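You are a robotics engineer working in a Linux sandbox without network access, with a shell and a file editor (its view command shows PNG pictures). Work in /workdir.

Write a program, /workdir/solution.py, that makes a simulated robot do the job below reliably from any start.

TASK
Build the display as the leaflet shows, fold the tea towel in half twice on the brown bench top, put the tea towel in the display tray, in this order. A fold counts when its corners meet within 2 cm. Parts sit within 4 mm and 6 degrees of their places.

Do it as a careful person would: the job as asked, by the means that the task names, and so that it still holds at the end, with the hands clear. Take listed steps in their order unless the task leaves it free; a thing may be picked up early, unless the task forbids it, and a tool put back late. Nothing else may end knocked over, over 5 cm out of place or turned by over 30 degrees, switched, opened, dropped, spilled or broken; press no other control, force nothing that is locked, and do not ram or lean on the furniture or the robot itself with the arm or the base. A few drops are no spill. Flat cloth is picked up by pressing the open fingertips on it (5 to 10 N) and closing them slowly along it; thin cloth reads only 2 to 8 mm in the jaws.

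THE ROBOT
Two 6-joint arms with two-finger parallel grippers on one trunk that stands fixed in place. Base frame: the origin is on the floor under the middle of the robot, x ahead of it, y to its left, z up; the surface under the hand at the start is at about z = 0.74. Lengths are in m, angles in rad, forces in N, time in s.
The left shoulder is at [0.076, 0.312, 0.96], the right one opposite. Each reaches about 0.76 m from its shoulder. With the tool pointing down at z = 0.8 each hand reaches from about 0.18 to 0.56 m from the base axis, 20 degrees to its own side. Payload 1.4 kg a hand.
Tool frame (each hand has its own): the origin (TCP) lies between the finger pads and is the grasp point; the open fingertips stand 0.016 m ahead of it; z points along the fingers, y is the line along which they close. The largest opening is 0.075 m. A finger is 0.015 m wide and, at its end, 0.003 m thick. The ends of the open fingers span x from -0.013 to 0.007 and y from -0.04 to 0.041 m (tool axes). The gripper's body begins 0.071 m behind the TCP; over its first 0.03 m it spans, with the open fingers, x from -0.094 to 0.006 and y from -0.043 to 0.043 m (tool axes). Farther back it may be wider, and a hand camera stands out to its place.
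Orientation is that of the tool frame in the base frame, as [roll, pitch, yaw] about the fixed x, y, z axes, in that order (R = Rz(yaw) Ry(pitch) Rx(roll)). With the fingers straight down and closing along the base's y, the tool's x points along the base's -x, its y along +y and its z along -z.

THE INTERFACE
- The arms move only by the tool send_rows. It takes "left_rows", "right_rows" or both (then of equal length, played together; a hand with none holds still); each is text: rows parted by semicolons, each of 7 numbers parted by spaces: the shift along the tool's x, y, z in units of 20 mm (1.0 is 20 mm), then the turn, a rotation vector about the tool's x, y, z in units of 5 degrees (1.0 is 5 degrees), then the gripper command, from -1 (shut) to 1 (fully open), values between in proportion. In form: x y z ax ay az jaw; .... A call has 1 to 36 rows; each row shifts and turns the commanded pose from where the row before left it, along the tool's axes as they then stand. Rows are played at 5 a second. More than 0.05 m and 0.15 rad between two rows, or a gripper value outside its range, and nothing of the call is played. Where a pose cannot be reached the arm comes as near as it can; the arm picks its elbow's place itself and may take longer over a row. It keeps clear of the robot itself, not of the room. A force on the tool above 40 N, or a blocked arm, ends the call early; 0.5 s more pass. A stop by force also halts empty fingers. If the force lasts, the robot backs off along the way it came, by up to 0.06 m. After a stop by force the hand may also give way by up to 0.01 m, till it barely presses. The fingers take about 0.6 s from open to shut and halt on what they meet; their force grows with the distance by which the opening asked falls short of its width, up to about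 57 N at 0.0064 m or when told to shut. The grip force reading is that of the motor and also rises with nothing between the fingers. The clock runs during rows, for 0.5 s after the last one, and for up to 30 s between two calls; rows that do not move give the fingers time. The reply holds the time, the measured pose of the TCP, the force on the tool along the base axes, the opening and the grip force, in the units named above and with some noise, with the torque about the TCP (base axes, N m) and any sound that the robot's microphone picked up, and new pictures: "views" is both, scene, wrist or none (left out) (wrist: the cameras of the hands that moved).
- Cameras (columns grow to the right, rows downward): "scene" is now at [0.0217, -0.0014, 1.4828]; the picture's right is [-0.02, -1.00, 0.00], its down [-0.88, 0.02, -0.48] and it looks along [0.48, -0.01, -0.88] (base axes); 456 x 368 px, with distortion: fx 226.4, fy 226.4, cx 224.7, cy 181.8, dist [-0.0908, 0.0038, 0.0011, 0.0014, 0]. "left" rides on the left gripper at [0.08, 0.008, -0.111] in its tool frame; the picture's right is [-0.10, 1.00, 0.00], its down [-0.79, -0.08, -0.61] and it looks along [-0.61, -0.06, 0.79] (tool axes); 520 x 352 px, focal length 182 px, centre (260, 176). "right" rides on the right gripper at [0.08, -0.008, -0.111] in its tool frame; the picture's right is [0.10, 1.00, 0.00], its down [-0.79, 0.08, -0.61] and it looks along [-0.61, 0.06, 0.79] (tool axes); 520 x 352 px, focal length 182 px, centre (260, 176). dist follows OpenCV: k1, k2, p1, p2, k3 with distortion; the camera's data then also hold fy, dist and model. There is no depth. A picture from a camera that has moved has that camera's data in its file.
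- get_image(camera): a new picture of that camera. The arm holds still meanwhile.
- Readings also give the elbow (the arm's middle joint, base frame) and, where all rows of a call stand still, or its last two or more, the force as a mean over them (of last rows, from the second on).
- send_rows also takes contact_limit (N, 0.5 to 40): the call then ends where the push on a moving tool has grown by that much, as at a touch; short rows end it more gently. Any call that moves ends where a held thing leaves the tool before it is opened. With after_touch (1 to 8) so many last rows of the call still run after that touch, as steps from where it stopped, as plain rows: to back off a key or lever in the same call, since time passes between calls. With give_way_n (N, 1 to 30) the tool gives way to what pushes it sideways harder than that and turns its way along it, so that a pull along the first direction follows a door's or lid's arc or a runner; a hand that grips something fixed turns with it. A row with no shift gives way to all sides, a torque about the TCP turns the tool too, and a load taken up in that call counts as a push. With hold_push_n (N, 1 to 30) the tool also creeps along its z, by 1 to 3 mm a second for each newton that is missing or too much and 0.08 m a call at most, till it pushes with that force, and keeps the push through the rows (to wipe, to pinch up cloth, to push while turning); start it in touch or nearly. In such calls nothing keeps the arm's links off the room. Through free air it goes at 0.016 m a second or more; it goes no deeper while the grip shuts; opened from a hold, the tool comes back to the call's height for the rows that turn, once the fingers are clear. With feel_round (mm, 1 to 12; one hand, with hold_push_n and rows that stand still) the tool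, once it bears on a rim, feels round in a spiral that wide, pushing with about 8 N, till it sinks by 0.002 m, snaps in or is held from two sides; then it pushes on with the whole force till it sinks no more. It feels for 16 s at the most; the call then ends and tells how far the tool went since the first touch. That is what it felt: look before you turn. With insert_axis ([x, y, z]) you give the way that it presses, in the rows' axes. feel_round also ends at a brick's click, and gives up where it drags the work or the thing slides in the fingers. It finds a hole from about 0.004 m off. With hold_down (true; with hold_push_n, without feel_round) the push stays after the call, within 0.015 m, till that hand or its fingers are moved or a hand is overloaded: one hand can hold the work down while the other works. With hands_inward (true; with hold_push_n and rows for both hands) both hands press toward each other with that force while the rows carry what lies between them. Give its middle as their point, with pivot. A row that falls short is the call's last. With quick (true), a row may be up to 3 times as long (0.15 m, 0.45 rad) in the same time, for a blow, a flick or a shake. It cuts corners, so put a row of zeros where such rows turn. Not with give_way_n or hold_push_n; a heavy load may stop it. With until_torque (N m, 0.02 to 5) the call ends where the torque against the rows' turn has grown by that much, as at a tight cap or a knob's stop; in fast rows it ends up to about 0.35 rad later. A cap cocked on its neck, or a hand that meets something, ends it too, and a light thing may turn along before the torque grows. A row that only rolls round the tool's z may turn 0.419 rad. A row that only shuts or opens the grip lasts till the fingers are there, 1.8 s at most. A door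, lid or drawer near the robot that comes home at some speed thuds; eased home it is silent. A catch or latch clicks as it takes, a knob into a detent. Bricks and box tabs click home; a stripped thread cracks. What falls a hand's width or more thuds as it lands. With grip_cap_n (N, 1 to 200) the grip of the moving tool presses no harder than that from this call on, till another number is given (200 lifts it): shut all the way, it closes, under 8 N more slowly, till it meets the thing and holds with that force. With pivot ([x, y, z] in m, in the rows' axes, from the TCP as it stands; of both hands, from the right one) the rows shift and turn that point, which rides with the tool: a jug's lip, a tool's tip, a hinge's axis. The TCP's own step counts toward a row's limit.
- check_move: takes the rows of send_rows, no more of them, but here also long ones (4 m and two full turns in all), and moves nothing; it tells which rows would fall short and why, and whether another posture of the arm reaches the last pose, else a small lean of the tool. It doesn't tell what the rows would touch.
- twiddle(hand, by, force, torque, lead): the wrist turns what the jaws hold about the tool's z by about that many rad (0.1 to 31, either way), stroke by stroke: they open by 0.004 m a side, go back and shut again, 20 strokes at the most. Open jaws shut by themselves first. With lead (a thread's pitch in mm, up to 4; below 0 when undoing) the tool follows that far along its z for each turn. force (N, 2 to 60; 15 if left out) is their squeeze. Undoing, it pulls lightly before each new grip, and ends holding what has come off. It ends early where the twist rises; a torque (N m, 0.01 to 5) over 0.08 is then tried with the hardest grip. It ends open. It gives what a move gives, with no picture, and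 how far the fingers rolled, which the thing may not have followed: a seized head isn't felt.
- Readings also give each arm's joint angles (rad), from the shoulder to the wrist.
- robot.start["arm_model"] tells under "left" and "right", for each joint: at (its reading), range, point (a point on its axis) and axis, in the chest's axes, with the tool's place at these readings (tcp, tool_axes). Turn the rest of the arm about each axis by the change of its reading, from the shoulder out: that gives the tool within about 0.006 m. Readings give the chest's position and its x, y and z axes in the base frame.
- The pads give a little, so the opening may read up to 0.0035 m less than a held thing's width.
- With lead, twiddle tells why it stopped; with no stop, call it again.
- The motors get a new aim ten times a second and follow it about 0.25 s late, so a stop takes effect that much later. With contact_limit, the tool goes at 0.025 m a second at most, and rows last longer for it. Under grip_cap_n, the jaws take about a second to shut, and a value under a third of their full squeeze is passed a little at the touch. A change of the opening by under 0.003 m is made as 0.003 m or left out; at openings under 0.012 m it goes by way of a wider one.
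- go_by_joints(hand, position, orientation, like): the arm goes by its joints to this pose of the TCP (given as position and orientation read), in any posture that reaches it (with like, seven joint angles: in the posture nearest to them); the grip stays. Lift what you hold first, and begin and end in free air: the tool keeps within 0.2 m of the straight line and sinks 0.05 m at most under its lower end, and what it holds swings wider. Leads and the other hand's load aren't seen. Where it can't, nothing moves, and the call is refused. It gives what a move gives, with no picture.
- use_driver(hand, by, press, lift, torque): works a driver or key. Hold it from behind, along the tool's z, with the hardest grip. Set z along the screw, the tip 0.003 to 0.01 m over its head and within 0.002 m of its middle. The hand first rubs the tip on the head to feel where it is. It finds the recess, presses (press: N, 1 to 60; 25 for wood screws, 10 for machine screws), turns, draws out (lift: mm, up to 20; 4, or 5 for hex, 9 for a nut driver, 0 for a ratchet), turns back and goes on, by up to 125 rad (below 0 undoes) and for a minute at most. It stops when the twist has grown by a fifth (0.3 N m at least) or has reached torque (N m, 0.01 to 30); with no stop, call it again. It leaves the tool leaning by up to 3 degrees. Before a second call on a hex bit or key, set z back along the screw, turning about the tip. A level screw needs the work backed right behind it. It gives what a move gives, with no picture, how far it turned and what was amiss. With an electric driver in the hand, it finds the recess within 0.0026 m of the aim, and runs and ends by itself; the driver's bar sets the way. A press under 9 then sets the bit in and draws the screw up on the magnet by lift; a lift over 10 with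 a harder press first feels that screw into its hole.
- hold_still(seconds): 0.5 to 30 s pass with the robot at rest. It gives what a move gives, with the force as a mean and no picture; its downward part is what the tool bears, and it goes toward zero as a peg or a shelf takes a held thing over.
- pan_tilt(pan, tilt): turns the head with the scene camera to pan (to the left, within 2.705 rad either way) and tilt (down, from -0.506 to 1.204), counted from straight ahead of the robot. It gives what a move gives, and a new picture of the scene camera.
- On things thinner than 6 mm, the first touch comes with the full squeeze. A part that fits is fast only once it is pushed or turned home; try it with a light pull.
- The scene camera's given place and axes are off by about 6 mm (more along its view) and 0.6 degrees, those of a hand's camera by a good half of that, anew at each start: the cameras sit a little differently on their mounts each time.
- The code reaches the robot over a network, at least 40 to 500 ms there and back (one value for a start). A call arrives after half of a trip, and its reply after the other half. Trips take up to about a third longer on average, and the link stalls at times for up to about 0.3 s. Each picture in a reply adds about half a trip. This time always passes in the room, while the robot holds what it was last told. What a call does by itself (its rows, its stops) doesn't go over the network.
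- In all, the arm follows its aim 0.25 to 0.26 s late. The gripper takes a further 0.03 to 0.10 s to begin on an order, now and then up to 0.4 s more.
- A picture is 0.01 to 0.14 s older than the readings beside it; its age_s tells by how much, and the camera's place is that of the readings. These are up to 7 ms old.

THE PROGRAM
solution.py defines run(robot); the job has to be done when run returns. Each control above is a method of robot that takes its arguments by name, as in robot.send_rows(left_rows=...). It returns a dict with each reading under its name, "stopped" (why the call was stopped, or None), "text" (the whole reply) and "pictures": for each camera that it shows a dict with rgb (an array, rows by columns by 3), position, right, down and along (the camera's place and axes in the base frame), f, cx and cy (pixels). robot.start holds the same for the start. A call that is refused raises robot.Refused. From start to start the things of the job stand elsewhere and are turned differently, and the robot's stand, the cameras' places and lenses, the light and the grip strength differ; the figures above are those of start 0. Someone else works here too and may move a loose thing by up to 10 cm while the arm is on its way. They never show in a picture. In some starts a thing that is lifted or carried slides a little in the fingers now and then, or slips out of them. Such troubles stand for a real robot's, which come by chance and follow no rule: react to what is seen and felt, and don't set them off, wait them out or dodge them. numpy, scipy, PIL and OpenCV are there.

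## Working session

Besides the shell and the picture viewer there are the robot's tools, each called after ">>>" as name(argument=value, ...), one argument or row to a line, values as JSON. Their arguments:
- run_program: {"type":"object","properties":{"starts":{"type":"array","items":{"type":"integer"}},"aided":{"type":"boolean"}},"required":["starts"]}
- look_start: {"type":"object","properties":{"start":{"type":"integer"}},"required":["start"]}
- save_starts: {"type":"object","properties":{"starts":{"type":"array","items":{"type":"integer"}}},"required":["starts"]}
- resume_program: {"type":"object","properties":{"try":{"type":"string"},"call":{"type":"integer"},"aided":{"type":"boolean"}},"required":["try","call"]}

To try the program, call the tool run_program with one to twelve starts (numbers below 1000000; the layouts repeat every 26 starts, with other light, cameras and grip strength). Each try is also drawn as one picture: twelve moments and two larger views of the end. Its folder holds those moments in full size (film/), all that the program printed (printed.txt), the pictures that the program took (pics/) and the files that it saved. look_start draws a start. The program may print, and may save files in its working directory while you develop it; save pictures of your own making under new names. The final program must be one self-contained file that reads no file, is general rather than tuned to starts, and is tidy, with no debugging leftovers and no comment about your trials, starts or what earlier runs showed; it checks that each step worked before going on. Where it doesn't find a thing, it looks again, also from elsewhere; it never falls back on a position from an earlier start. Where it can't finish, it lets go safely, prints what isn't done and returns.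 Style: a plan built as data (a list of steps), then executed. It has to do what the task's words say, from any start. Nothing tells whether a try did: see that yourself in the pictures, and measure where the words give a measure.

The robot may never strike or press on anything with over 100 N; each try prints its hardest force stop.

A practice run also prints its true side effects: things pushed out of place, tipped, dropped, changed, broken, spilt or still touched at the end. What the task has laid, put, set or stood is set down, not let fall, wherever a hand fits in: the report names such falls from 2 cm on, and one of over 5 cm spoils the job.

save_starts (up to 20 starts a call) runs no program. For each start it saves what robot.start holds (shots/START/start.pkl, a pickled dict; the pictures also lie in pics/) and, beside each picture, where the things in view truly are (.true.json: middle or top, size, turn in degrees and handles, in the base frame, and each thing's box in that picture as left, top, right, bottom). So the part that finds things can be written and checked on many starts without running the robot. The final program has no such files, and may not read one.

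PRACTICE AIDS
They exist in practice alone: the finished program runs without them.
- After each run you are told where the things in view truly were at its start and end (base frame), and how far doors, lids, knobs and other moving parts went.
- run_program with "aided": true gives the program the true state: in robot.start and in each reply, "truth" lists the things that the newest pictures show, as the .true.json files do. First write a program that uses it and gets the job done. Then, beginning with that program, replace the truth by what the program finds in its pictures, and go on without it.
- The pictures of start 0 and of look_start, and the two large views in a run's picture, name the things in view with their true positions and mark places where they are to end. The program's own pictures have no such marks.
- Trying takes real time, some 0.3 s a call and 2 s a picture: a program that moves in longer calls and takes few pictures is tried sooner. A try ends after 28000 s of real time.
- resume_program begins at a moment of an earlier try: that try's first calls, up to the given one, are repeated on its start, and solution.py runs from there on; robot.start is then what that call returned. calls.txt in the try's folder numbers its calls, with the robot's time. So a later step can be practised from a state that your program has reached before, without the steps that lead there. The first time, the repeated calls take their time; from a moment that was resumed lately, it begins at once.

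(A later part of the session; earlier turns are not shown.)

View /workdir/v/a.png

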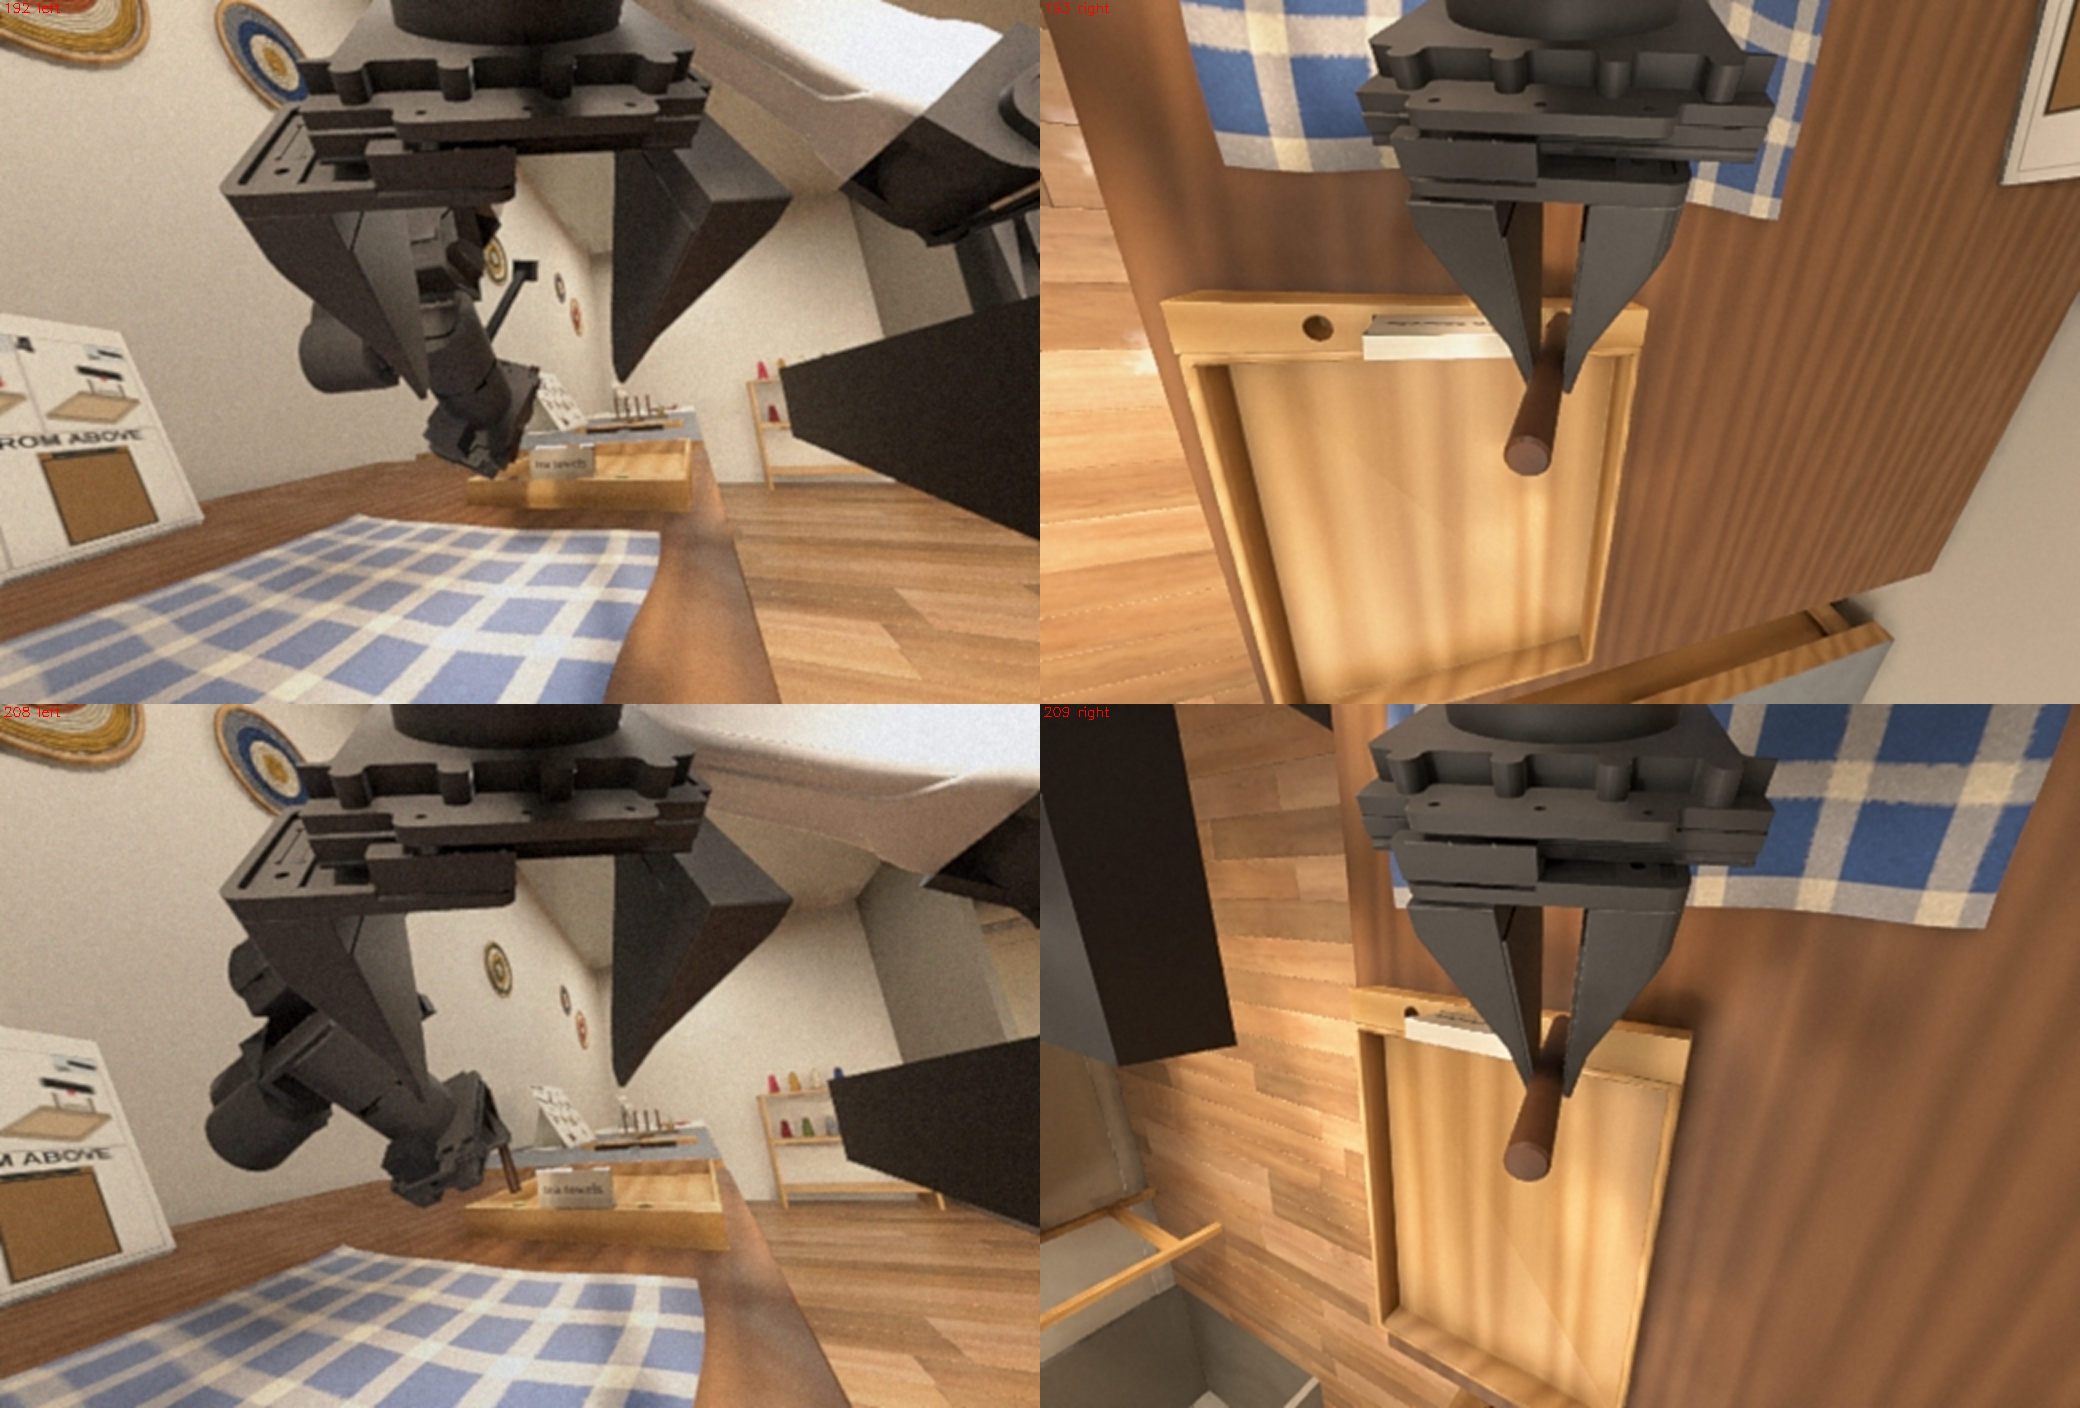

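```bash
cd /workdir; cat ov.py | head -60; cat src/l_grasps.py; cat src/m_hands.py; grep -n "" runs/064_start356/calls.txt | sed -n 172,200p | cut -c1-200
```

```text
"""ov.py RUN cols scale n[:x0,y0,x1,y1]...  (n = call number, or a-b range); no n: list notes. RAW=1: no overlay"""
from lib import *
import os
SH={'leaflet':LEAFLET,'tray':TRAY,'post block':BLOCK,'sign':SIGN,'label':LABEL,'hoop':HOOP,'first post':POST,'second post':POST}
class Cam: pass
def load(run): return pickle.load(open(sorted(glob.glob(f'runs/{run}*/log.pkl'))[0],'rb'))
def view_of(e):
    c=Cam();c.T=e['T'];return View(dict(rgb=e['rgb'],f=e['f'][0],fy=e['f'][1],cx=e['centre'][0]+.5,cy=e['centre'][1]+.5,dist=e['dist']),c)
def draw(e,scale,crop=None):
    v=view_of(e);im=cv2.resize(e['rgb'][:,:,::-1],None,fx=scale,fy=scale,interpolation=cv2.INTER_CUBIC)
    if not os.environ.get('RAW'):
        for name,T in e['things'].items():
            P,_=SH[name].outline(apply(inv(T),v.T[:3,3]));uv=v.project(apply(T,P))
            for p in np.rint((uv[v.shows(uv)]+.5)*scale-.5).astype(int): cv2.circle(im,tuple(map(int,p)),int(scale>1.9),(0,255,0),-1)
        for pts in (e.get('extra') or []):
            uv=v.project(np.atleast_2d(pts))
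            for p in np.rint((uv[v.shows(uv)]+.5)*scale-.5).astype(int): cv2.circle(im,tuple(map(int,p)),1,(0,0,255),-1)
    if e['cam']!='scene': im=im[::-1,::-1]
    if crop: x0,y0,x1,y1=[int(c*scale) for c in crop];im=im[y0:y1,x0:x1]
    im=im.copy();cv2.putText(im,'%d %s'%(e['n'],e['cam']),(3,12),0,0.45,(0,0,255),1);return im
if __name__=='__main__':
    if len(sys.argv)<=3:
        lo,hi=map(int,sys.argv[2].split('-')) if len(sys.argv)>2 else (0,9999)
        for e in load(sys.argv[1]):
            if lo<=e['n']<=hi: print(e['n'],e['cam'][0],'; '.join(str(x if isinstance(x,str) else x[:2]) for x in e['notes']))
        sys.exit()
    ims=[]
    for run in sys.argv[1].split(','):
        L=load(run)
        for a in sys.argv[4:]:
            a,*c=a.split(':');crop=list(map(int,c[0].split(','))) if c else None
            if a.startswith('L'): sel=L[-int(a[1:]):][:1]
            else: lo,hi=(list(map(int,a.split('-')))*2)[:2];sel=[e for e in L if lo<=e['n']<=hi]
            ims+=[draw(e,float(sys.argv[3]),crop) for e in sel]
    cv2.imwrite('v/a.png',grid(ims,int(sys.argv[2]),1))


PAD = 0.011
X_AXIS, Y_AXIS = np.eye(3)[:2]


class Grasp:
    """A way to hold a shape: the tool's pose in the shape's frame, the width held, and how awkward it is."""

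    def __init__(self, T, width, cost=0.0):
        self.T, self.width, self.cost = T, width, cost
        self.aim, self.opening = T, min(OPENING, width + 0.026)

    def turned(self, angle):
        """This grasp after the thing has turned between the pads."""
        return Grasp(self.T @ pose(UP * PAD, ry(angle)) @ pose(-UP * PAD), self.width)

    def askew(self, angle, opening):
        """This grasp begun at an angle, for a thing that turns into it as the fingers shut."""
        grasp = Grasp(self.T, self.width, self.cost + 1.5 + abs(angle))
        grasp.aim, grasp.opening = pose(R=rz(angle)) @ self.T, opening
        return grasp


def fan(point, closing, approach, tilts, width, cost):
    """Grasps with the pads at a point and the camera to either side, tilted (degrees) about the closing line."""
    out = []
    for y in (closing, -closing):
        for tilt in np.radians(tilts):
            z = rot(-y * tilt) @ approach
            T = pose(point - z * PAD, np.column_stack([np.cross(y, z), y, z]))
            out.append(Grasp(T, width, cost + 0.3 * (tilt - 0.05) ** 2))
    return out


def board_grasps(thickness, height, aside):
    """Across a board's faces from above, and across its height for when it lies flat."""
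    out = [g for x in (0, -aside, aside)
           for g in fan((x, 0, height - 0.016), Y_AXIS, -UP, range(-45, 76, 15), thickness, 0.5 * bool(x))]
    return out + [g for x in (-aside, aside) for s in (-1, 1)
                  for g in fan((x, s * (thickness / 2 - 0.008), height / 2), UP, s * Y_AXIS,
                               range(-30, 46, 15), height, 1.0)]


def all_grasps():
    label = board_grasps(0.012, 0.046, 0.022) + fan((0, 0, 0.03), X_AXIS, -UP, range(-30, 151, 15), 0.07, 3.5)
    label += [g.askew(angle, OPENING) for g in fan((0, 0, 0.026), Y_AXIS, -UP, (30, 45, 60, 75), 0.012, 0.0)
              for angle in (-1.0, -0.7, -0.4, 0.4, 0.7, 1.0)]
    post = [g for a in np.arange(12) * np.pi / 12 for z, tilts in ((0.097, (0, 30, 50, 70, 90, -90)), (0.06, (-55,)))
            for g in fan((0, 0, z), rz(a) @ X_AXIS, -UP, tilts, 2 * DOWEL, 0.0)]
    hoop = fan((0, 0, 0.057), X_AXIS, -UP, range(-90, 91, 15), 0.062, 0.4)
    for a in np.radians(np.arange(-90, 91, 22.5)):
        hoop += fan(UP * 0.057 + ry(a) @ UP * 0.016, Y_AXIS, -ry(a) @ UP, (-20, 0, 20), 0.008, 0.15 * a * a)
    hoop += [g.askew(angle, 0.06) for g in hoop if g.cost < 0.3 for angle in (-0.6, -0.35, 0.35, 0.6)]
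    grasps = {LABEL: label, SIGN: board_grasps(0.02, 0.05, 0.035), POST: post, HOOP: hoop}
    return {shape: sorted((g for g in some if clearance(placed(PALM, g.T), placed(shape.solids, pose())) > 0.005),
                          key=lambda g: g.cost) for shape, some in grasps.items()}


GRASPS = all_grasps()
TRAY_GRASPS = [g for point, closing, width in
               [((x, y, 0.018), X_AXIS, 0.006) for x in (-0.1145, 0.1145) for y in (-0.08, 0, 0.07)]
               + [((x, -0.159, 0.018), Y_AXIS, 0.006) for x in (-0.05, 0.05)]
               for g in fan(point, closing, -UP, range(-30, 46, 15), width, 0.0)]


GRIPPED = spread(np.array([2.5, 0.4, 2.5]), np.array([1.2, 2.5, 1.2]))
SLIDING = spread(np.array([5, 0.4, 6]), np.array([2, 9, 2]))
LOOSE = 0.012


class Handler(Surveyor):
    """Picks things up, hands them over and sets them down."""

    def holder(self, thing):
        return next((side for side in SIDE if thing in self.held(side)), None)

    def can_hold(self, side, thing, grasp, T, margin=0.007, leaving=False):
        """Whether a hand can come to a thing at T for this grasp, or else leave it there."""
        G, width = (grasp.T, min(OPENING, grasp.width + LOOSE)) if leaving else (grasp.aim, grasp.opening)
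        poses = [drawn_back(T @ G, back) for back in (0, 0.04)]
        if min(self.arm[side].ease(P) for P in poses) < 0.1 * self.care:
            return False
        obstacles = self.obstacles(side, [thing], other_arm=False)
        return all(self.fits(side, P, obstacles, margin, width=width, load=False) for P in poses)

    def can_lift(self, side, T, height):
        return self.arm[side].ease(shifted(T, UP * height)) > 0.03

    def grip(self, side, thing, grasp):
        """Shuts the fingers on a thing, which from then on rides with the hand."""
        arm = self.arm[side]
        self.rig.set_jaws({side: 0.0}, rows=2 + int((grasp.opening - grasp.width) / 0.008))
        if not -0.005 < arm.width - grasp.width < 0.004:
            self.let_go(side, grasp.opening)
            if thing.shape in LETTERING and not self.holder(thing):
                thing.lose()
            raise Trouble(f"the {side} hand missed the {thing.name}")
        G = grasp.T @ inv(thing.T @ grasp.aim) @ arm.tool
        R = G[:3, :3]
        axis = np.cross(R[:, 1], grasp.T[:3, 1])
        G = pose(G[:3, 3] - grasp.T[:3, 1] * ((G[:3, 3] - grasp.T[:3, 3]) @ grasp.T[:3, 1]), rot(axis) @ R)
        T, pads = arm.tool @ inv(G), apply(arm.tool, UP * PAD)
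        thing.put(arm.hand, T, *(doubt_about(pads, arm.tool[:3, :3], doubt, T) for doubt in (GRIPPED, SLIDING)))
        arm.holding = arm.width

    def open_hand(self, side, opening=OPENING, rows=1):
        for _ in range(3):
            if abs(self.arm[side].width - opening) < 0.004 or self.rig.set_jaws({side: opening}, rows, 4 - rows // 2):
                return

    def let_go(self, side, opening, back=0.05):
        """Opens the fingers and draws the hand away from where it held."""
        arm = self.arm[side]
        self.open_hand(side, opening, 4)
        self.rig.move(side, drawn_back(arm.tool, back), 0.012, free=arm.aim_known)

    def come_to(self, side, thing, grasp):
        """Brings the open fingers round a thing, watching it on the way."""
        self.open_hand(side, grasp.opening)
        for _ in range(3):
            before = thing.T
            self.go(side, self.stand_off(side, before @ grasp.aim, 0.07))
            self.confirm(side, thing)
            if gap(before, thing.T)[0] < 0.015:
                break
        if not self.fits(side, thing.T @ grasp.aim, self.obstacles(side, [thing], False), 0, 0, width=grasp.opening):
            raise Trouble(f"the {thing.name} is not to be had this way")
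        self.rig.move(side, drawn_back(thing.T @ grasp.aim, 0.035), 0.012)
        self.confirm(side, thing)
        self.rig.settle({side: drawn_back(thing.T @ grasp.aim, 0.035)}, 0.0015 if grasp.opening < OPENING else 0.0007)
        self.rig.move(side, thing.T @ grasp.aim, 0.008)
        self.rig.settle({side: thing.T @ grasp.aim}, 0.0015, 2)

    def stand_off(self, side, T, farthest):
        """The pose drawn back along the fingers, as far as there is room."""
        obstacles = self.obstacles(side)
        poses = [drawn_back(T, back) for back in np.arange(farthest, 0.04, -0.01)]
        return next((P for P in poses if self.fits(side, P, obstacles, 0.006)), drawn_back(T, 0.04))

    def pick(self, side, thing, grasp):
        arm, height = self.arm[side], 0.04
        self.make_way(OTHER[side], thing.middle)
        self.come_to(side, thing, grasp)
        self.grip(side, thing, grasp)
        self.rig.move(side, shifted(arm.tool, UP * height), 0.006)
        self.check_hold(side, thing)

    def check_width(self, side, thing):
        if self.arm[side].width < max(self.arm[side].holding - 0.004, 0.002):
            raise Trouble(f"the {thing.name} has slipped in the fingers")

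    def check_hold(self, side, thing):
        """Makes sure that a thing is still in the fingers, and sees how it sits there."""
        self.check_width(side, thing)
        self.look(side, [thing])

    def carry_to(self, side, thing, T):
        self.go(side, T @ inv(thing.local))
        self.check_hold(side, thing)

    def set_down(self, side, thing, T):
        arm = self.arm[side]
        self.make_way(OTHER[side], T[:3, 3])
        self.carry_to(side, thing, shifted(T, UP * 0.03))
        self.rig.move(side, shifted(T, UP * 0.008) @ inv(thing.local), 0.008)
        self.rig.settle({side: shifted(T, UP * 0.008) @ inv(thing.local)}, 0.0015, 2)
        self.rig.move(side, shifted(T, -UP * 0.006) @ inv(thing.local), 0.003, free=False)
        T, opening = shifted(T, (thing.T - T)[:3, 3] * (1, 1, 0)), min(OPENING, arm.width + 0.026)
        thing.put(None, T, *(doubt_about(T[:3, 3], np.eye(3), doubt, T) for doubt in (UNEVEN, STANDING + UNEVEN)))
        self.let_go(side, opening)
        self.look(side, [thing])

    def hands_clear(self, given, taken, margin):
        """Whether the right hand can come to, and the left one leave, a thing that both hold in these ways."""
        stages = ((0, given.width, 0, taken.opening), (0, given.opening, 0, taken.width),
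                  (0, given.width, 0.035, taken.opening), (0.035, given.opening, 0, taken.width))
        return all(clearance(hand_solids("left", drawn_back(given.T, a), wa),
                             hand_solids("right", drawn_back(taken.T, b), wb), margin) >= margin
                   for a, wa, b, wb in stages)

    def meeting(self, thing, given, taken):
        """A pose in the air at which a thing can pass from the left hand to the right one, or None."""
        grasps, rated = {"left": given, "right": taken}, []
        for k, R in enumerate(Rotation.random(600, 0).as_matrix()):
            T = pose(np.array([0.34 + 0.04 * (k % 3), 0, 0.88 + 0.04 * (k % 2)]) - R @ thing.shape.middle, R)
            if all(self.arm[side].ease(T @ g.T) > 0.15 * self.care for side, g in grasps.items()):
                rated.append((sum(self.arm[side].comfort(T @ g.T) for side, g in grasps.items()) + 0.1 * R[2, 2], T))
        for _, T in sorted(rated, key=lambda entry: -entry[0])[:6]:
            if all(self.can_hold(side, thing, g, T, 0.025) for side, g in grasps.items()):
                left, right = (self.arm[s].solids(self.arm[s].solve(T @ g.T), g.opening) for s, g in grasps.items())
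                if min(clearance(left[-4:], right), clearance(left, right[-4:])) > 0.012 + 0.013 * self.care:
                    return T
        return None

    def hand_over(self, thing, taken, T):
        """Passes a thing from the left hand to the right one."""
        left = self.arm["left"]
        self.make_way("right", T[:3, 3])
        self.carry_to("left", thing, T)
        if thing.shape is HOOP:
            self.world.belief.forget(thing, thing.play, 1.0)
            self.world.see(self.face("right", thing), thing)
        if np.dot(gap(thing.T, T), (1, 0.04)) > 0.018:
            return
        opening = min(OPENING, left.width + 0.026)
        self.come_to("right", thing, taken)
        self.grip("right", thing, taken)
        self.let_go("left", opening, 0.06)
        self.check_hold("right", thing)
172:172 324.4 s get_image
173:173 325.6 s get_image
174:174 327.6 s send_rows
175:175 328.7 s send_rows
176:176 329.9 s send_rows
177:177 331.4 s send_rows
178:178 332.9 s send_rows
179:179 334.3 s send_rows
180:180 337.4 s send_rows
181:181 338.8 s send_rows
182:182 340.9 s send_rows
183:183 341.1 s get_image
184:184 349.6 s send_rows
185:185 356.1 s send_rows
186:186 356.2 s get_image
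187:187 356.7 s get_image
188:188 357.3 s get_image
189:189 365.5 s send_rows
190:190 365.7 s get_image
191:191 369.8 s send_rows
192:192 370.0 s get_image
193:193 371.1 s get_image
194:194 373.4 s send_rows
195:195 374.9 s send_rows
196:196 376.3 s send_rows
197:197 377.8 s send_rows
198:198 380.9 s send_rows
199:199 382.3 s send_rows
200:200 384.4 s send_rows
```

```bash
cd /workdir; cat src/j_moves.py; cat src/a_kin.py | sed -n 20,138p; cat src/h_rig.py
```

```text
OTHER = {"left": "right", "right": "left"}
SIGHT = np.array([-np.sin(0.26), 0, np.cos(0.26)])
EYE = np.array([0.08, 0, -0.111])


def viewpoint(target, distance, heading, tilt, aside=0.0):
    """The tool pose at which the hand's camera sees a target just past the fingers, or to one side of them."""
    R = tool_axes(heading, tilt)
    return pose(target - R @ SIGHT * distance, rz(aside) @ R) @ pose(-EYE)


def drawn_back(T, distance):
    return T @ pose([0, 0, -distance])


def grow_trees(start, goal, passable):
    """Joint angles that lead from start to goal, found by growing a tree from each end; or None."""
    rng, trees = np.random.default_rng(0), [[[start]], [[goal]]]
    low = np.maximum(np.minimum(start, goal) - 0.8, Q_LOW + (0.05, 0.05, 0.45, 0.05, 0.05, 0.05))
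    high = np.minimum(np.maximum(start, goal) + 0.8, Q_HIGH - 0.05)

    def nearest(tree, q):
        return min(tree, key=lambda branch: np.linalg.norm((branch[-1] - q) * (3, 3, 2, 1, 1, 0.7)))

    for k in range(500):
        aim = rng.uniform(low, high)
        branch = nearest(trees[k % 2], aim)
        q = branch[-1] + (aim - branch[-1]) * rng.uniform(0.05, 0.5)
        if passable(branch[-1], q):
            trees[k % 2].append(branch + [q])
            other = nearest(trees[1 - k % 2], q)
            if passable(q, other[-1]):
                way, stops = (branch + [q] + other[::-1])[::1 - 2 * (k % 2)], [start]
                while len(way) > 1:
                    way = way[next((j for j in range(len(way) - 1, 1, -1) if passable(way[0], way[j])), 1):]
                    stops.append(way[0])
                return stops
    return None


class Mover:
    """Moves the arms through the room without touching what is known to be there."""

    def __init__(self, world):
        self.world, self.rig, self.arm = world, world.rig, world.arm
        self.care = 1.0

    def held(self, side):
        return [thing for thing in self.world.things if thing.parent is self.arm[side].hand]

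    def others(self, *left_out):
        return [s for thing in self.world.things if thing not in left_out for s in thing.solids]

    def obstacles(self, side, ignore=(), other_arm=True):
        other, things = self.arm[OTHER[side]], self.others(*ignore, *self.held(side))
        return things + BENCH + BEAM + (other.solids(other.q, other.width) if other_arm else [])

    def room(self, side, q, obstacles, width=None, enough=0.03, load=True):
        """The least distance of the arm, and what it holds, from the obstacles at these joint angles."""
        arm = self.arm[side]
        solids = arm.solids(q, arm.width if width is None else width)
        held = [s for thing in self.held(side) if load
                for s in placed(thing.shape.solids, arm.tool_at(q) @ thing.local)]
        return min(clearance(solids[:-1] + held, obstacles, enough), clearance(solids[:-3] + held, solids[-1:], enough))

    def fits(self, side, T, obstacles, margin, ease=0.1, **options):
        """Whether a pose keeps its margins to obstacles and limits; they shrink with `care` where a plan is hard."""
        arm, margin = self.arm[side], max(margin * self.care, 0.0005)
        return (arm.ease(T) > ease * self.care
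                and self.room(side, arm.solve(T), obstacles, enough=margin, **options) >= margin)

    def within_reach(self, side, T):
        """The pose, drawn in toward the shoulder as far as needed."""
        inward = unit((arm_base(side) - T[:3, 3]) * (1, 1, 0))
        for _ in range(20):
            if self.arm[side].ease(T) > 0.1:
                break
            T = shifted(T, inward * 0.015)
        return T

    def route(self, side, T):
        """A clear way to a pose, as joint angles, or None."""
        arm, obstacles = self.arm[side], self.obstacles(side)
        ends, poses = [arm.q, arm.need(T)], [arm.tool, T]
        rooms = [self.room(side, q, obstacles) for q in ends]

        def steps(a, b):
            count = 1 + int(max(gap(arm.tool_at(a), arm.tool_at(b))[0] / 0.025, np.abs(b - a).max() / 0.1))
            return list(np.linspace(a, b, count + 1)[1:])

        def clear(q):
            away = [np.dot(gap(arm.tool_at(q), P), (1, 0.05)) for P in poses]
            need = min(margin, *(room - 0.003 + 12 * margin * d for room, d in zip(rooms, away)))
            return self.room(side, q, obstacles, enough=max(need, 0.001)) >= need

        def passable(a, b):
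            path = steps(a, b)
            return all(clear(q) for q in path[3::4] + path[1::4] + path[::2])

        for margin in (0.025, 0.012):
            stops = None
            for lifts in ((), (0.04, 0.04), (0.1, 0.03), (0.03, 0.1), (0.1, 0.1), (0.17, 0.17)):
                detour = [self.within_reach(side, shifted(P, UP * lift)) for P, lift in zip(poses, lifts)]
                if all(arm.ease(P) > 0.02 for P in detour):
                    way = [ends[0], *map(arm.solve, detour), ends[1]]
                    if all(map(passable, way, way[1:])):
                        stops = way
                        break
            stops = stops or grow_trees(*ends, passable)
            if stops:
                return [q for a, b in zip(stops, stops[1:]) for q in steps(a, b)]
        return None

    def go(self, side, T):
        """Goes to a pose through free air."""
        arm = self.arm[side]
        for _ in range(2):
            if not arm.aim_known:
                self.rig.resync(side)
            path = self.route(side, T)
            if path is None:
                raise Trouble(f"no clear way for the {side} arm")
            before = path[-2] if len(path) > 1 else arm.q
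            path[-1:] = [before + (path[-1] - before) * share for share in (0.6, 0.9, 1.0)]
            if not self.rig.track({side: path}):
                raise Trouble(f"something has left the {side} hand")
            if arm.aim_known:
                return
        raise Trouble(f"the {side} arm does not follow its aim")

    def park(self, side):
        """Takes a hand out to its own side, clear of the head's view."""
        self.go(side, pose([0.36, -0.56 * SIDE[side], 1.1], tool_axes(-0.35 * SIDE[side], 1.3)))

    def make_way(self, side, place):
        """Parks a hand that is near a place where the other one is to work."""
        if np.linalg.norm((self.arm[side].tool[:3, 3] - place)[:2]) < 0.35:
            self.park(side)

    def viewpoints(self, side, target, wishes, more_obstacles=()):
        """Clear poses near the wished (distance, heading from the shoulder's, tilt) that look at a target."""
        outward, obstacles = heading_of(target - arm_base(side)), self.obstacles(side) + list(more_obstacles)
        for distance, heading, tilt in wishes:
            for more in (0, 0.04, 0.08, 0.14):
                T = self.within_reach(side, viewpoint(target, distance + more, outward + heading, tilt + more))
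                if self.fits(side, T, obstacles, 0.03):
                    yield T
                    break
TOOL_AT_ZERO = np.array([[0.0, 0, 1], [0, 1, 0], [-1, 0, 0]])
WRIST_TO_TCP = np.array([0.044, 0.0, 0.1663])
UPPER, FORE, FORE_BEND, WRIST = 0.264, 0.25224, 0.24017, 0.074


def unit(v):
    v = np.asarray(v, float)
    return v / np.linalg.norm(v)


def rot(v):
    return cv2.Rodrigues(np.asarray(v, float))[0]


def rotvec(R):
    return Rotation.from_matrix(R).as_rotvec()


def rx(a):
    c, s = np.cos(a), np.sin(a)
    return np.array([[1, 0, 0], [0, c, -s], [0, s, c]])


def ry(a):
    c, s = np.cos(a), np.sin(a)
    return np.array([[c, 0, s], [0, 1, 0], [-s, 0, c]])


def rz(a):
    c, s = np.cos(a), np.sin(a)
    return np.array([[c, -s, 0], [s, c, 0], [0, 0, 1]])


def pose(p=(0, 0, 0), R=None):
    T = np.eye(4)
    T[:3, 3] = p
    if R is not None:
        T[:3, :3] = R
    return T


def inv(T):
    return pose(-T[:3, :3].T @ T[:3, 3], T[:3, :3].T)


def apply(T, pts):
    return np.asarray(pts, float) @ T[:3, :3].T + T[:3, 3]


def shifted(T, d):
    return pose(T[:3, 3] + d, T[:3, :3])


def tool_axes(heading, tilt=0.0):
    """Fingers down, the camera looking along `heading`; `tilt` swings the fingers that way."""
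    return rz(heading) @ ry(np.pi / 2 - tilt) @ TOOL_AT_ZERO


def arm_base(side):
    return np.array([0.06, -0.3 * SIDE[side], 0.96])


def links(side, q):
    """Shoulder, elbow, wrist joint, wrist centre and the tool's pose for six joint angles."""
    s = SIDE[side]
    A = rz(s * q[0])
    shoulder = arm_base(side) + A[:, 0] * 0.02
    elbow = shoulder + A @ np.array([np.sin(q[1]), 0, np.cos(q[1])]) * UPPER
    a = q[1] + q[2] - FORE_BEND
    joint = elbow + A @ np.array([np.sin(a), 0, np.cos(a)]) * FORE
    B = A @ ry(q[1] + q[2] + q[3] - np.pi / 2)
    centre = joint + B[:, 0] * WRIST
    R = B @ rz(-s * (q[4] - np.pi / 2)) @ rx(s * q[5]) @ TOOL_AT_ZERO
    return shoulder, elbow, joint, centre, pose(centre + R @ WRIST_TO_TCP, R)


def fk(side, q):
    return links(side, q)[4]


def ik(side, T):
    """Elbow-up joint angles for a tool pose, or None where the arm is too short."""
    s = SIDE[side]
    R = T[:3, :3]
    w = T[:3, 3] - R @ WRIST_TO_TCP - arm_base(side)
    azimuth = np.arctan2(w[1], w[0])
    M = rz(-azimuth) @ R @ TOOL_AT_ZERO.T
    pitch = np.arctan2(-M[2, 0], M[0, 0])
    yaw = np.arcsin(np.clip(M[1, 0], -1, 1))
    roll = np.arctan2(-M[1, 2], M[1, 1])
    r = np.hypot(w[0], w[1]) - 0.02 - WRIST * np.cos(pitch)
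    z = w[2] + WRIST * np.sin(pitch)
    c = (r * r + z * z - UPPER ** 2 - FORE ** 2) / (2 * UPPER * FORE)
    if abs(c) > 1:
        return None
    bend = np.arccos(c)
    q1 = np.arctan2(r, z) - np.arctan2(FORE * np.sin(bend), UPPER + FORE * np.cos(bend))
    q2 = bend + FORE_BEND
    return np.array([s * azimuth, q1, q2, pitch + np.pi / 2 - q1 - q2, np.pi / 2 - s * yaw, s * roll])


def blend(A, B, t):
    R = rot(rotvec(B[:3, :3] @ A[:3, :3].T) * t) @ A[:3, :3]
    return pose(A[:3, 3] + (B[:3, 3] - A[:3, 3]) * t, R)


def gap(A, B):
    """Distance and angle between two poses."""
    return np.linalg.norm(A[:3, 3] - B[:3, 3]), np.linalg.norm(rotvec(A[:3, :3].T @ B[:3, :3]))


def line(A, B, stride=0.025, turn=0.1):
    d, a = gap(A, B)
    n = max(1, int(np.ceil(max(d / stride, a / turn))))
    return [blend(A, B, (k + 1) / n) for k in range(n)]


def heading_of(v):
    return np.arctan2(v[1], v[0])


OPENING = 0.075
DEAD_BAND = np.radians([[-0.53, -1.45, -0.9, -0.9, -0.7, -0.7], [0.5, 1.2, 0.6, 0.7, 0.6, 0.65]])
BACKLASH = np.radians([0.16, 0, 0, 0, 0, 0])
STIFFNESS = np.array([80.0, 80, 80, 15, 10, 10])
SLACK = spread(1.5, 0.35)


class Trouble(Exception):
    """A step did not work out."""


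def jaw_for(width):
    return float(np.clip(2 * width / OPENING - 1, -1, 1))


def motor_pose(reply, side):
    return pose(reply[side + "_position"], Rotation.from_euler("xyz", reply[side + "_orientation"]).as_matrix())


def joint_readings(reply, side):
    """The six joint angles, taken from the tool's pose where that gives them more finely."""
    q = np.delete(np.array(reply[side + "_joint angles"], float), 2)
    finer = ik(side, motor_pose(reply, side))
    return finer if finer is not None and np.abs(finer - q).max() < 0.004 else q


class Arm:
    """One arm: what its motors report, the aim that it was last given, and its calibrated frames."""

    def __init__(self, side, belief, start):
        self.side, self.belief = side, belief
        self.joints = Joints(belief, side, joint_readings(start, side))
        self.hand = Frame(belief, self.joints, pose(), SLACK)
        mount = inv(motor_pose(start, side)) @ stated_pose(start["pictures"][side])
        self.camera = Frame(belief, self.hand, mount, spread(3.0, 0.4))
        self.aim, self.aim_known, self.jaw, self.holding = self.q, True, 1.0, 0.0
        self.band, self.way, self.turned = DEAD_BAND.copy(), np.zeros(6), self.q
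        self.read(start)

    @property
    def q(self):
        return self.joints.q

    @property
    def tool(self):
        return self.hand.T

    def read(self, reply):
        """Takes new readings; the farther the arm has gone, the less is known of its slack."""
        motors = joint_readings(reply, self.side)
        q = self.turned = np.clip(self.turned, motors - BACKLASH, motors + BACKLASH)
        gone = np.linalg.norm(q - self.q)
        if gone > 0.003:
            keep = np.exp(-gone / 0.7)
            self.hand.local = blend(pose(), self.hand.local, keep)
            self.belief.forget(self.hand, SLACK * (1.02 - keep ** 2), keep)
        self.joints.q = q
        self.width = reply[self.side + "_gripper_width"]
        self.force = np.array(reply[self.side + "_contact_force"])

    def solve(self, T):
        """The motor readings at which the tool truly stands at T, or None."""
        q = ik(self.side, inv(self.joints.parent.T) @ T @ inv(self.hand.local))
        return None if q is None else q - self.joints.local

    def need(self, T):
        """The motor readings for a pose, or for one a little nearer where the arm is too short."""
        for nearer in np.arange(0, 0.025, 0.002):
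            q = self.solve(shifted(T, unit(arm_base(self.side) - T[:3, 3]) * nearer))
            if q is not None:
                return q
        raise Trouble(f"the {self.side} arm cannot reach {T[:3, 3].round(3)}")

    def pressing(self, T, point, force):
        """The joint angles to aim at, so that the tool, held up at T by a touch at a point, presses with this force."""
        q, local = self.need(T), apply(inv(T), point)
        levers = np.array([apply(self.tool_at(q + turn) - self.tool_at(q), local) for turn in np.eye(6) * 1e-5])
        return q + levers @ force / 1e-5 / STIFFNESS

    def ease(self, T):
        """How far (rad) the arm stays from its limits and from full stretch with the tool at T."""
        q = self.solve(T)
        if q is None:
            return -1.0
        return min((q - Q_LOW).min(), (Q_HIGH - q).min(), 0.5 * (q[2] - FORE_BEND - 0.15))

    def comfort(self, T):
        """Rates a pose: higher away from the limits and with a straighter wrist."""
        ease = self.ease(T)
        return ease if ease < 0 else min(ease, 0.35) - 0.05 * np.abs(self.solve(T)[4:] - (np.pi / 2, 0)).sum()

    def tool_at(self, q):
        return self.joints.parent.T @ fk(self.side, q + self.joints.local) @ self.hand.local

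    def solids(self, q, width):
        """The hand's and the links' solids at these joint angles; the upper arm comes last."""
        base = self.joints.parent.T
        return (hand_solids(self.side, self.tool_at(q), width)
                + [(s, base @ T) for s, T in link_solids(self.side, q + self.joints.local)])

    def aims_for(self, qs):
        """Aims that lead each joint by its friction band, so that the arm itself follows qs."""
        aims, here, self.way = [], self.q, np.zeros(6)
        idle = np.radians(0.12)
        lead = np.clip(self.aim - self.q, self.band[0] + idle, self.band[1] - idle)
        for q in qs:
            going = np.abs(q - here) > np.radians(0.07)
            way = np.where(going, np.sign(q - here), self.way)
            self.way, self.turned = way, np.where(way != self.way, here, self.turned)
            here = np.where(going, q, here)
            aim = here + np.where(self.way == 0, lead, np.where(self.way > 0, self.band[1], self.band[0]))
            aims.append(np.clip(aim, Q_LOW + 0.005, Q_HIGH - 0.005))
        return aims

    def learn(self):
        """After a move through free air, the lead of each joint that was to move shows its band's edge."""
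        self.aim_known &= np.abs(self.aim - self.q).max() < np.radians(3.5)
        for edge, way in enumerate((-1, 1)):
            change = np.where(self.way == way, self.aim - self.q - self.band[edge], 0)
            self.band[edge] += change
            self.band[1 - edge] += 0.4 * change
        self.band = np.clip(self.band, DEAD_BAND - np.radians(0.9), DEAD_BAND + np.radians(0.9))


class Rig:
    """Both arms and the calls that move them."""

    def __init__(self, robot, belief):
        self.robot = robot
        self.arm = {side: Arm(side, belief, robot.start) for side in SIDE}
        self.stopped, self.slipped = None, False

    def take(self, reply):
        for arm in self.arm.values():
            arm.read(reply)
        self.stopped, self.slipped = reply["stopped"], "held thing left" in str(reply["stopped"])
        return reply

    def rows_for(self, aims, jaws):
        """Joint aims and jaw commands, cut into steps that the robot accepts."""
        count = max(len(a) for a in aims.values())
        tracks, rows = {}, {side: [] for side in aims}
        for side, a in aims.items():
            arm = self.arm[side]
            j = list(jaws.get(side, [arm.jaw]))
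            tracks[side] = [np.r_[arm.aim, arm.jaw]] + [np.r_[a[min(k, len(a) - 1)], j[min(k, len(j) - 1)]]
                                                        for k in range(count)]
        for k in range(count):
            gaps = [gap(fk(side, t[k]), fk(side, t[k + 1])) for side, t in tracks.items()]
            parts = 1 + int(max(max(d / 0.042, a / 0.13) for d, a in gaps))
            for side, t in tracks.items():
                rows[side] += list(np.linspace(t[k], t[k + 1], parts + 1)[1:])
        return rows

    def play(self, aims, jaws=None):
        """Sends joint aims, one list per arm. Returns whether all were played; a thing that leaves a hand ends them."""
        rows = self.rows_for(aims, jaws or {})
        for first in range(0, len(rows[next(iter(rows))]), 36):
            text = {}
            for side in rows:
                poses = [fk(side, self.arm[side].aim)] + [fk(side, row) for row in rows[side][first:first + 36]]
                lines = []
                for A, B, row in zip(poses, poses[1:], rows[side][first:]):
                    D = inv(A) @ B
                    numbers = [*(D[:3, 3] / 0.02), *(rotvec(D[:3, :3]) / np.radians(5)), np.clip(row[6], -1, 1)]
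                    lines.append(" ".join(f"{v:.5f}" for v in numbers))
                text[side + "_rows"] = "; ".join(lines)
            reply = self.take(self.robot.send_rows(**text))
            for side in rows:
                arm, last = self.arm[side], rows[side][first:first + 36][-1]
                arm.aim, arm.jaw = last[:6], last[6]
                if self.stopped or f"{side} hand out of reach" in reply["text"]:
                    arm.aim, arm.aim_known = arm.q, arm.aim_known and self.slipped
            if self.slipped:
                return False
            if self.stopped:
                raise Trouble(self.stopped)
            if "hand out of reach" in reply["text"]:
                break
        return True

    def resync(self, side):
        """Gives the arm its own place as its aim, after a call that left the aim unknown."""
        arm = self.arm[side]
        for ahead in (0, 0.03, 0.03):
            self.move(side, shifted(arm.tool, np.array([ahead, 0, 0.02])), free=False)
            q, M = arm.q, fk(side, arm.q)
            angles = Rotation.from_matrix(M[:3, :3]).as_euler("xyz")
            with suppress(self.robot.Refused):
                self.take(self.robot.go_by_joints(hand=side, position=M[:3, 3].tolist(), orientation=angles.tolist(),
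                                                  like=np.insert(q, 2, 0.0).tolist()))
                arm.aim, arm.aim_known, arm.band = q, True, DEAD_BAND.copy()
                return
        raise Trouble(f"the {side} arm is stuck")

    def track(self, paths, jaws=None, free=True):
        """Moves the arms through lists of joint angles; `free` says that they touch nothing."""
        aims = {side: self.arm[side].aims_for(qs) for side, qs in paths.items()}
        done = self.play({side: a + a[-1:] for side, a in aims.items()}, jaws)
        if done and free:
            for side in paths:
                self.arm[side].learn()
        return done

    def follow(self, paths, **options):
        """Moves the tools through lists of poses."""
        return self.track({side: [self.arm[side].need(T) for T in poses] for side, poses in paths.items()}, **options)

    def move(self, side, T, stride=0.02, turn=0.1, **options):
        return self.follow({side: line(self.arm[side].tool, T, stride, turn)}, **options)

    def settle(self, goals, within=0.001, tries=4):
        """Corrects small misses of the tools in free air."""
        for _ in range(tries):
            off = {side: [T] for side, T in goals.items() if np.dot(gap(self.arm[side].tool, T), (1, 0.06)) > within}
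            if not off:
                return
            self.follow(off)

    def work_jaws(self, widths, rest=3):
        """Takes the jaws through lists of widths while the arms hold still."""
        return self.play({side: [self.arm[side].aim] * (len(steps) + rest) for side, steps in widths.items()},
                         {side: [jaw_for(width) for width in steps] for side, steps in widths.items()})

    def set_jaws(self, widths, rows=1, rest=3):
        return self.work_jaws({side: np.linspace((self.arm[side].jaw + 1) * OPENING / 2, width, rows + 1)[1:]
                               for side, width in widths.items()}, rest)
```

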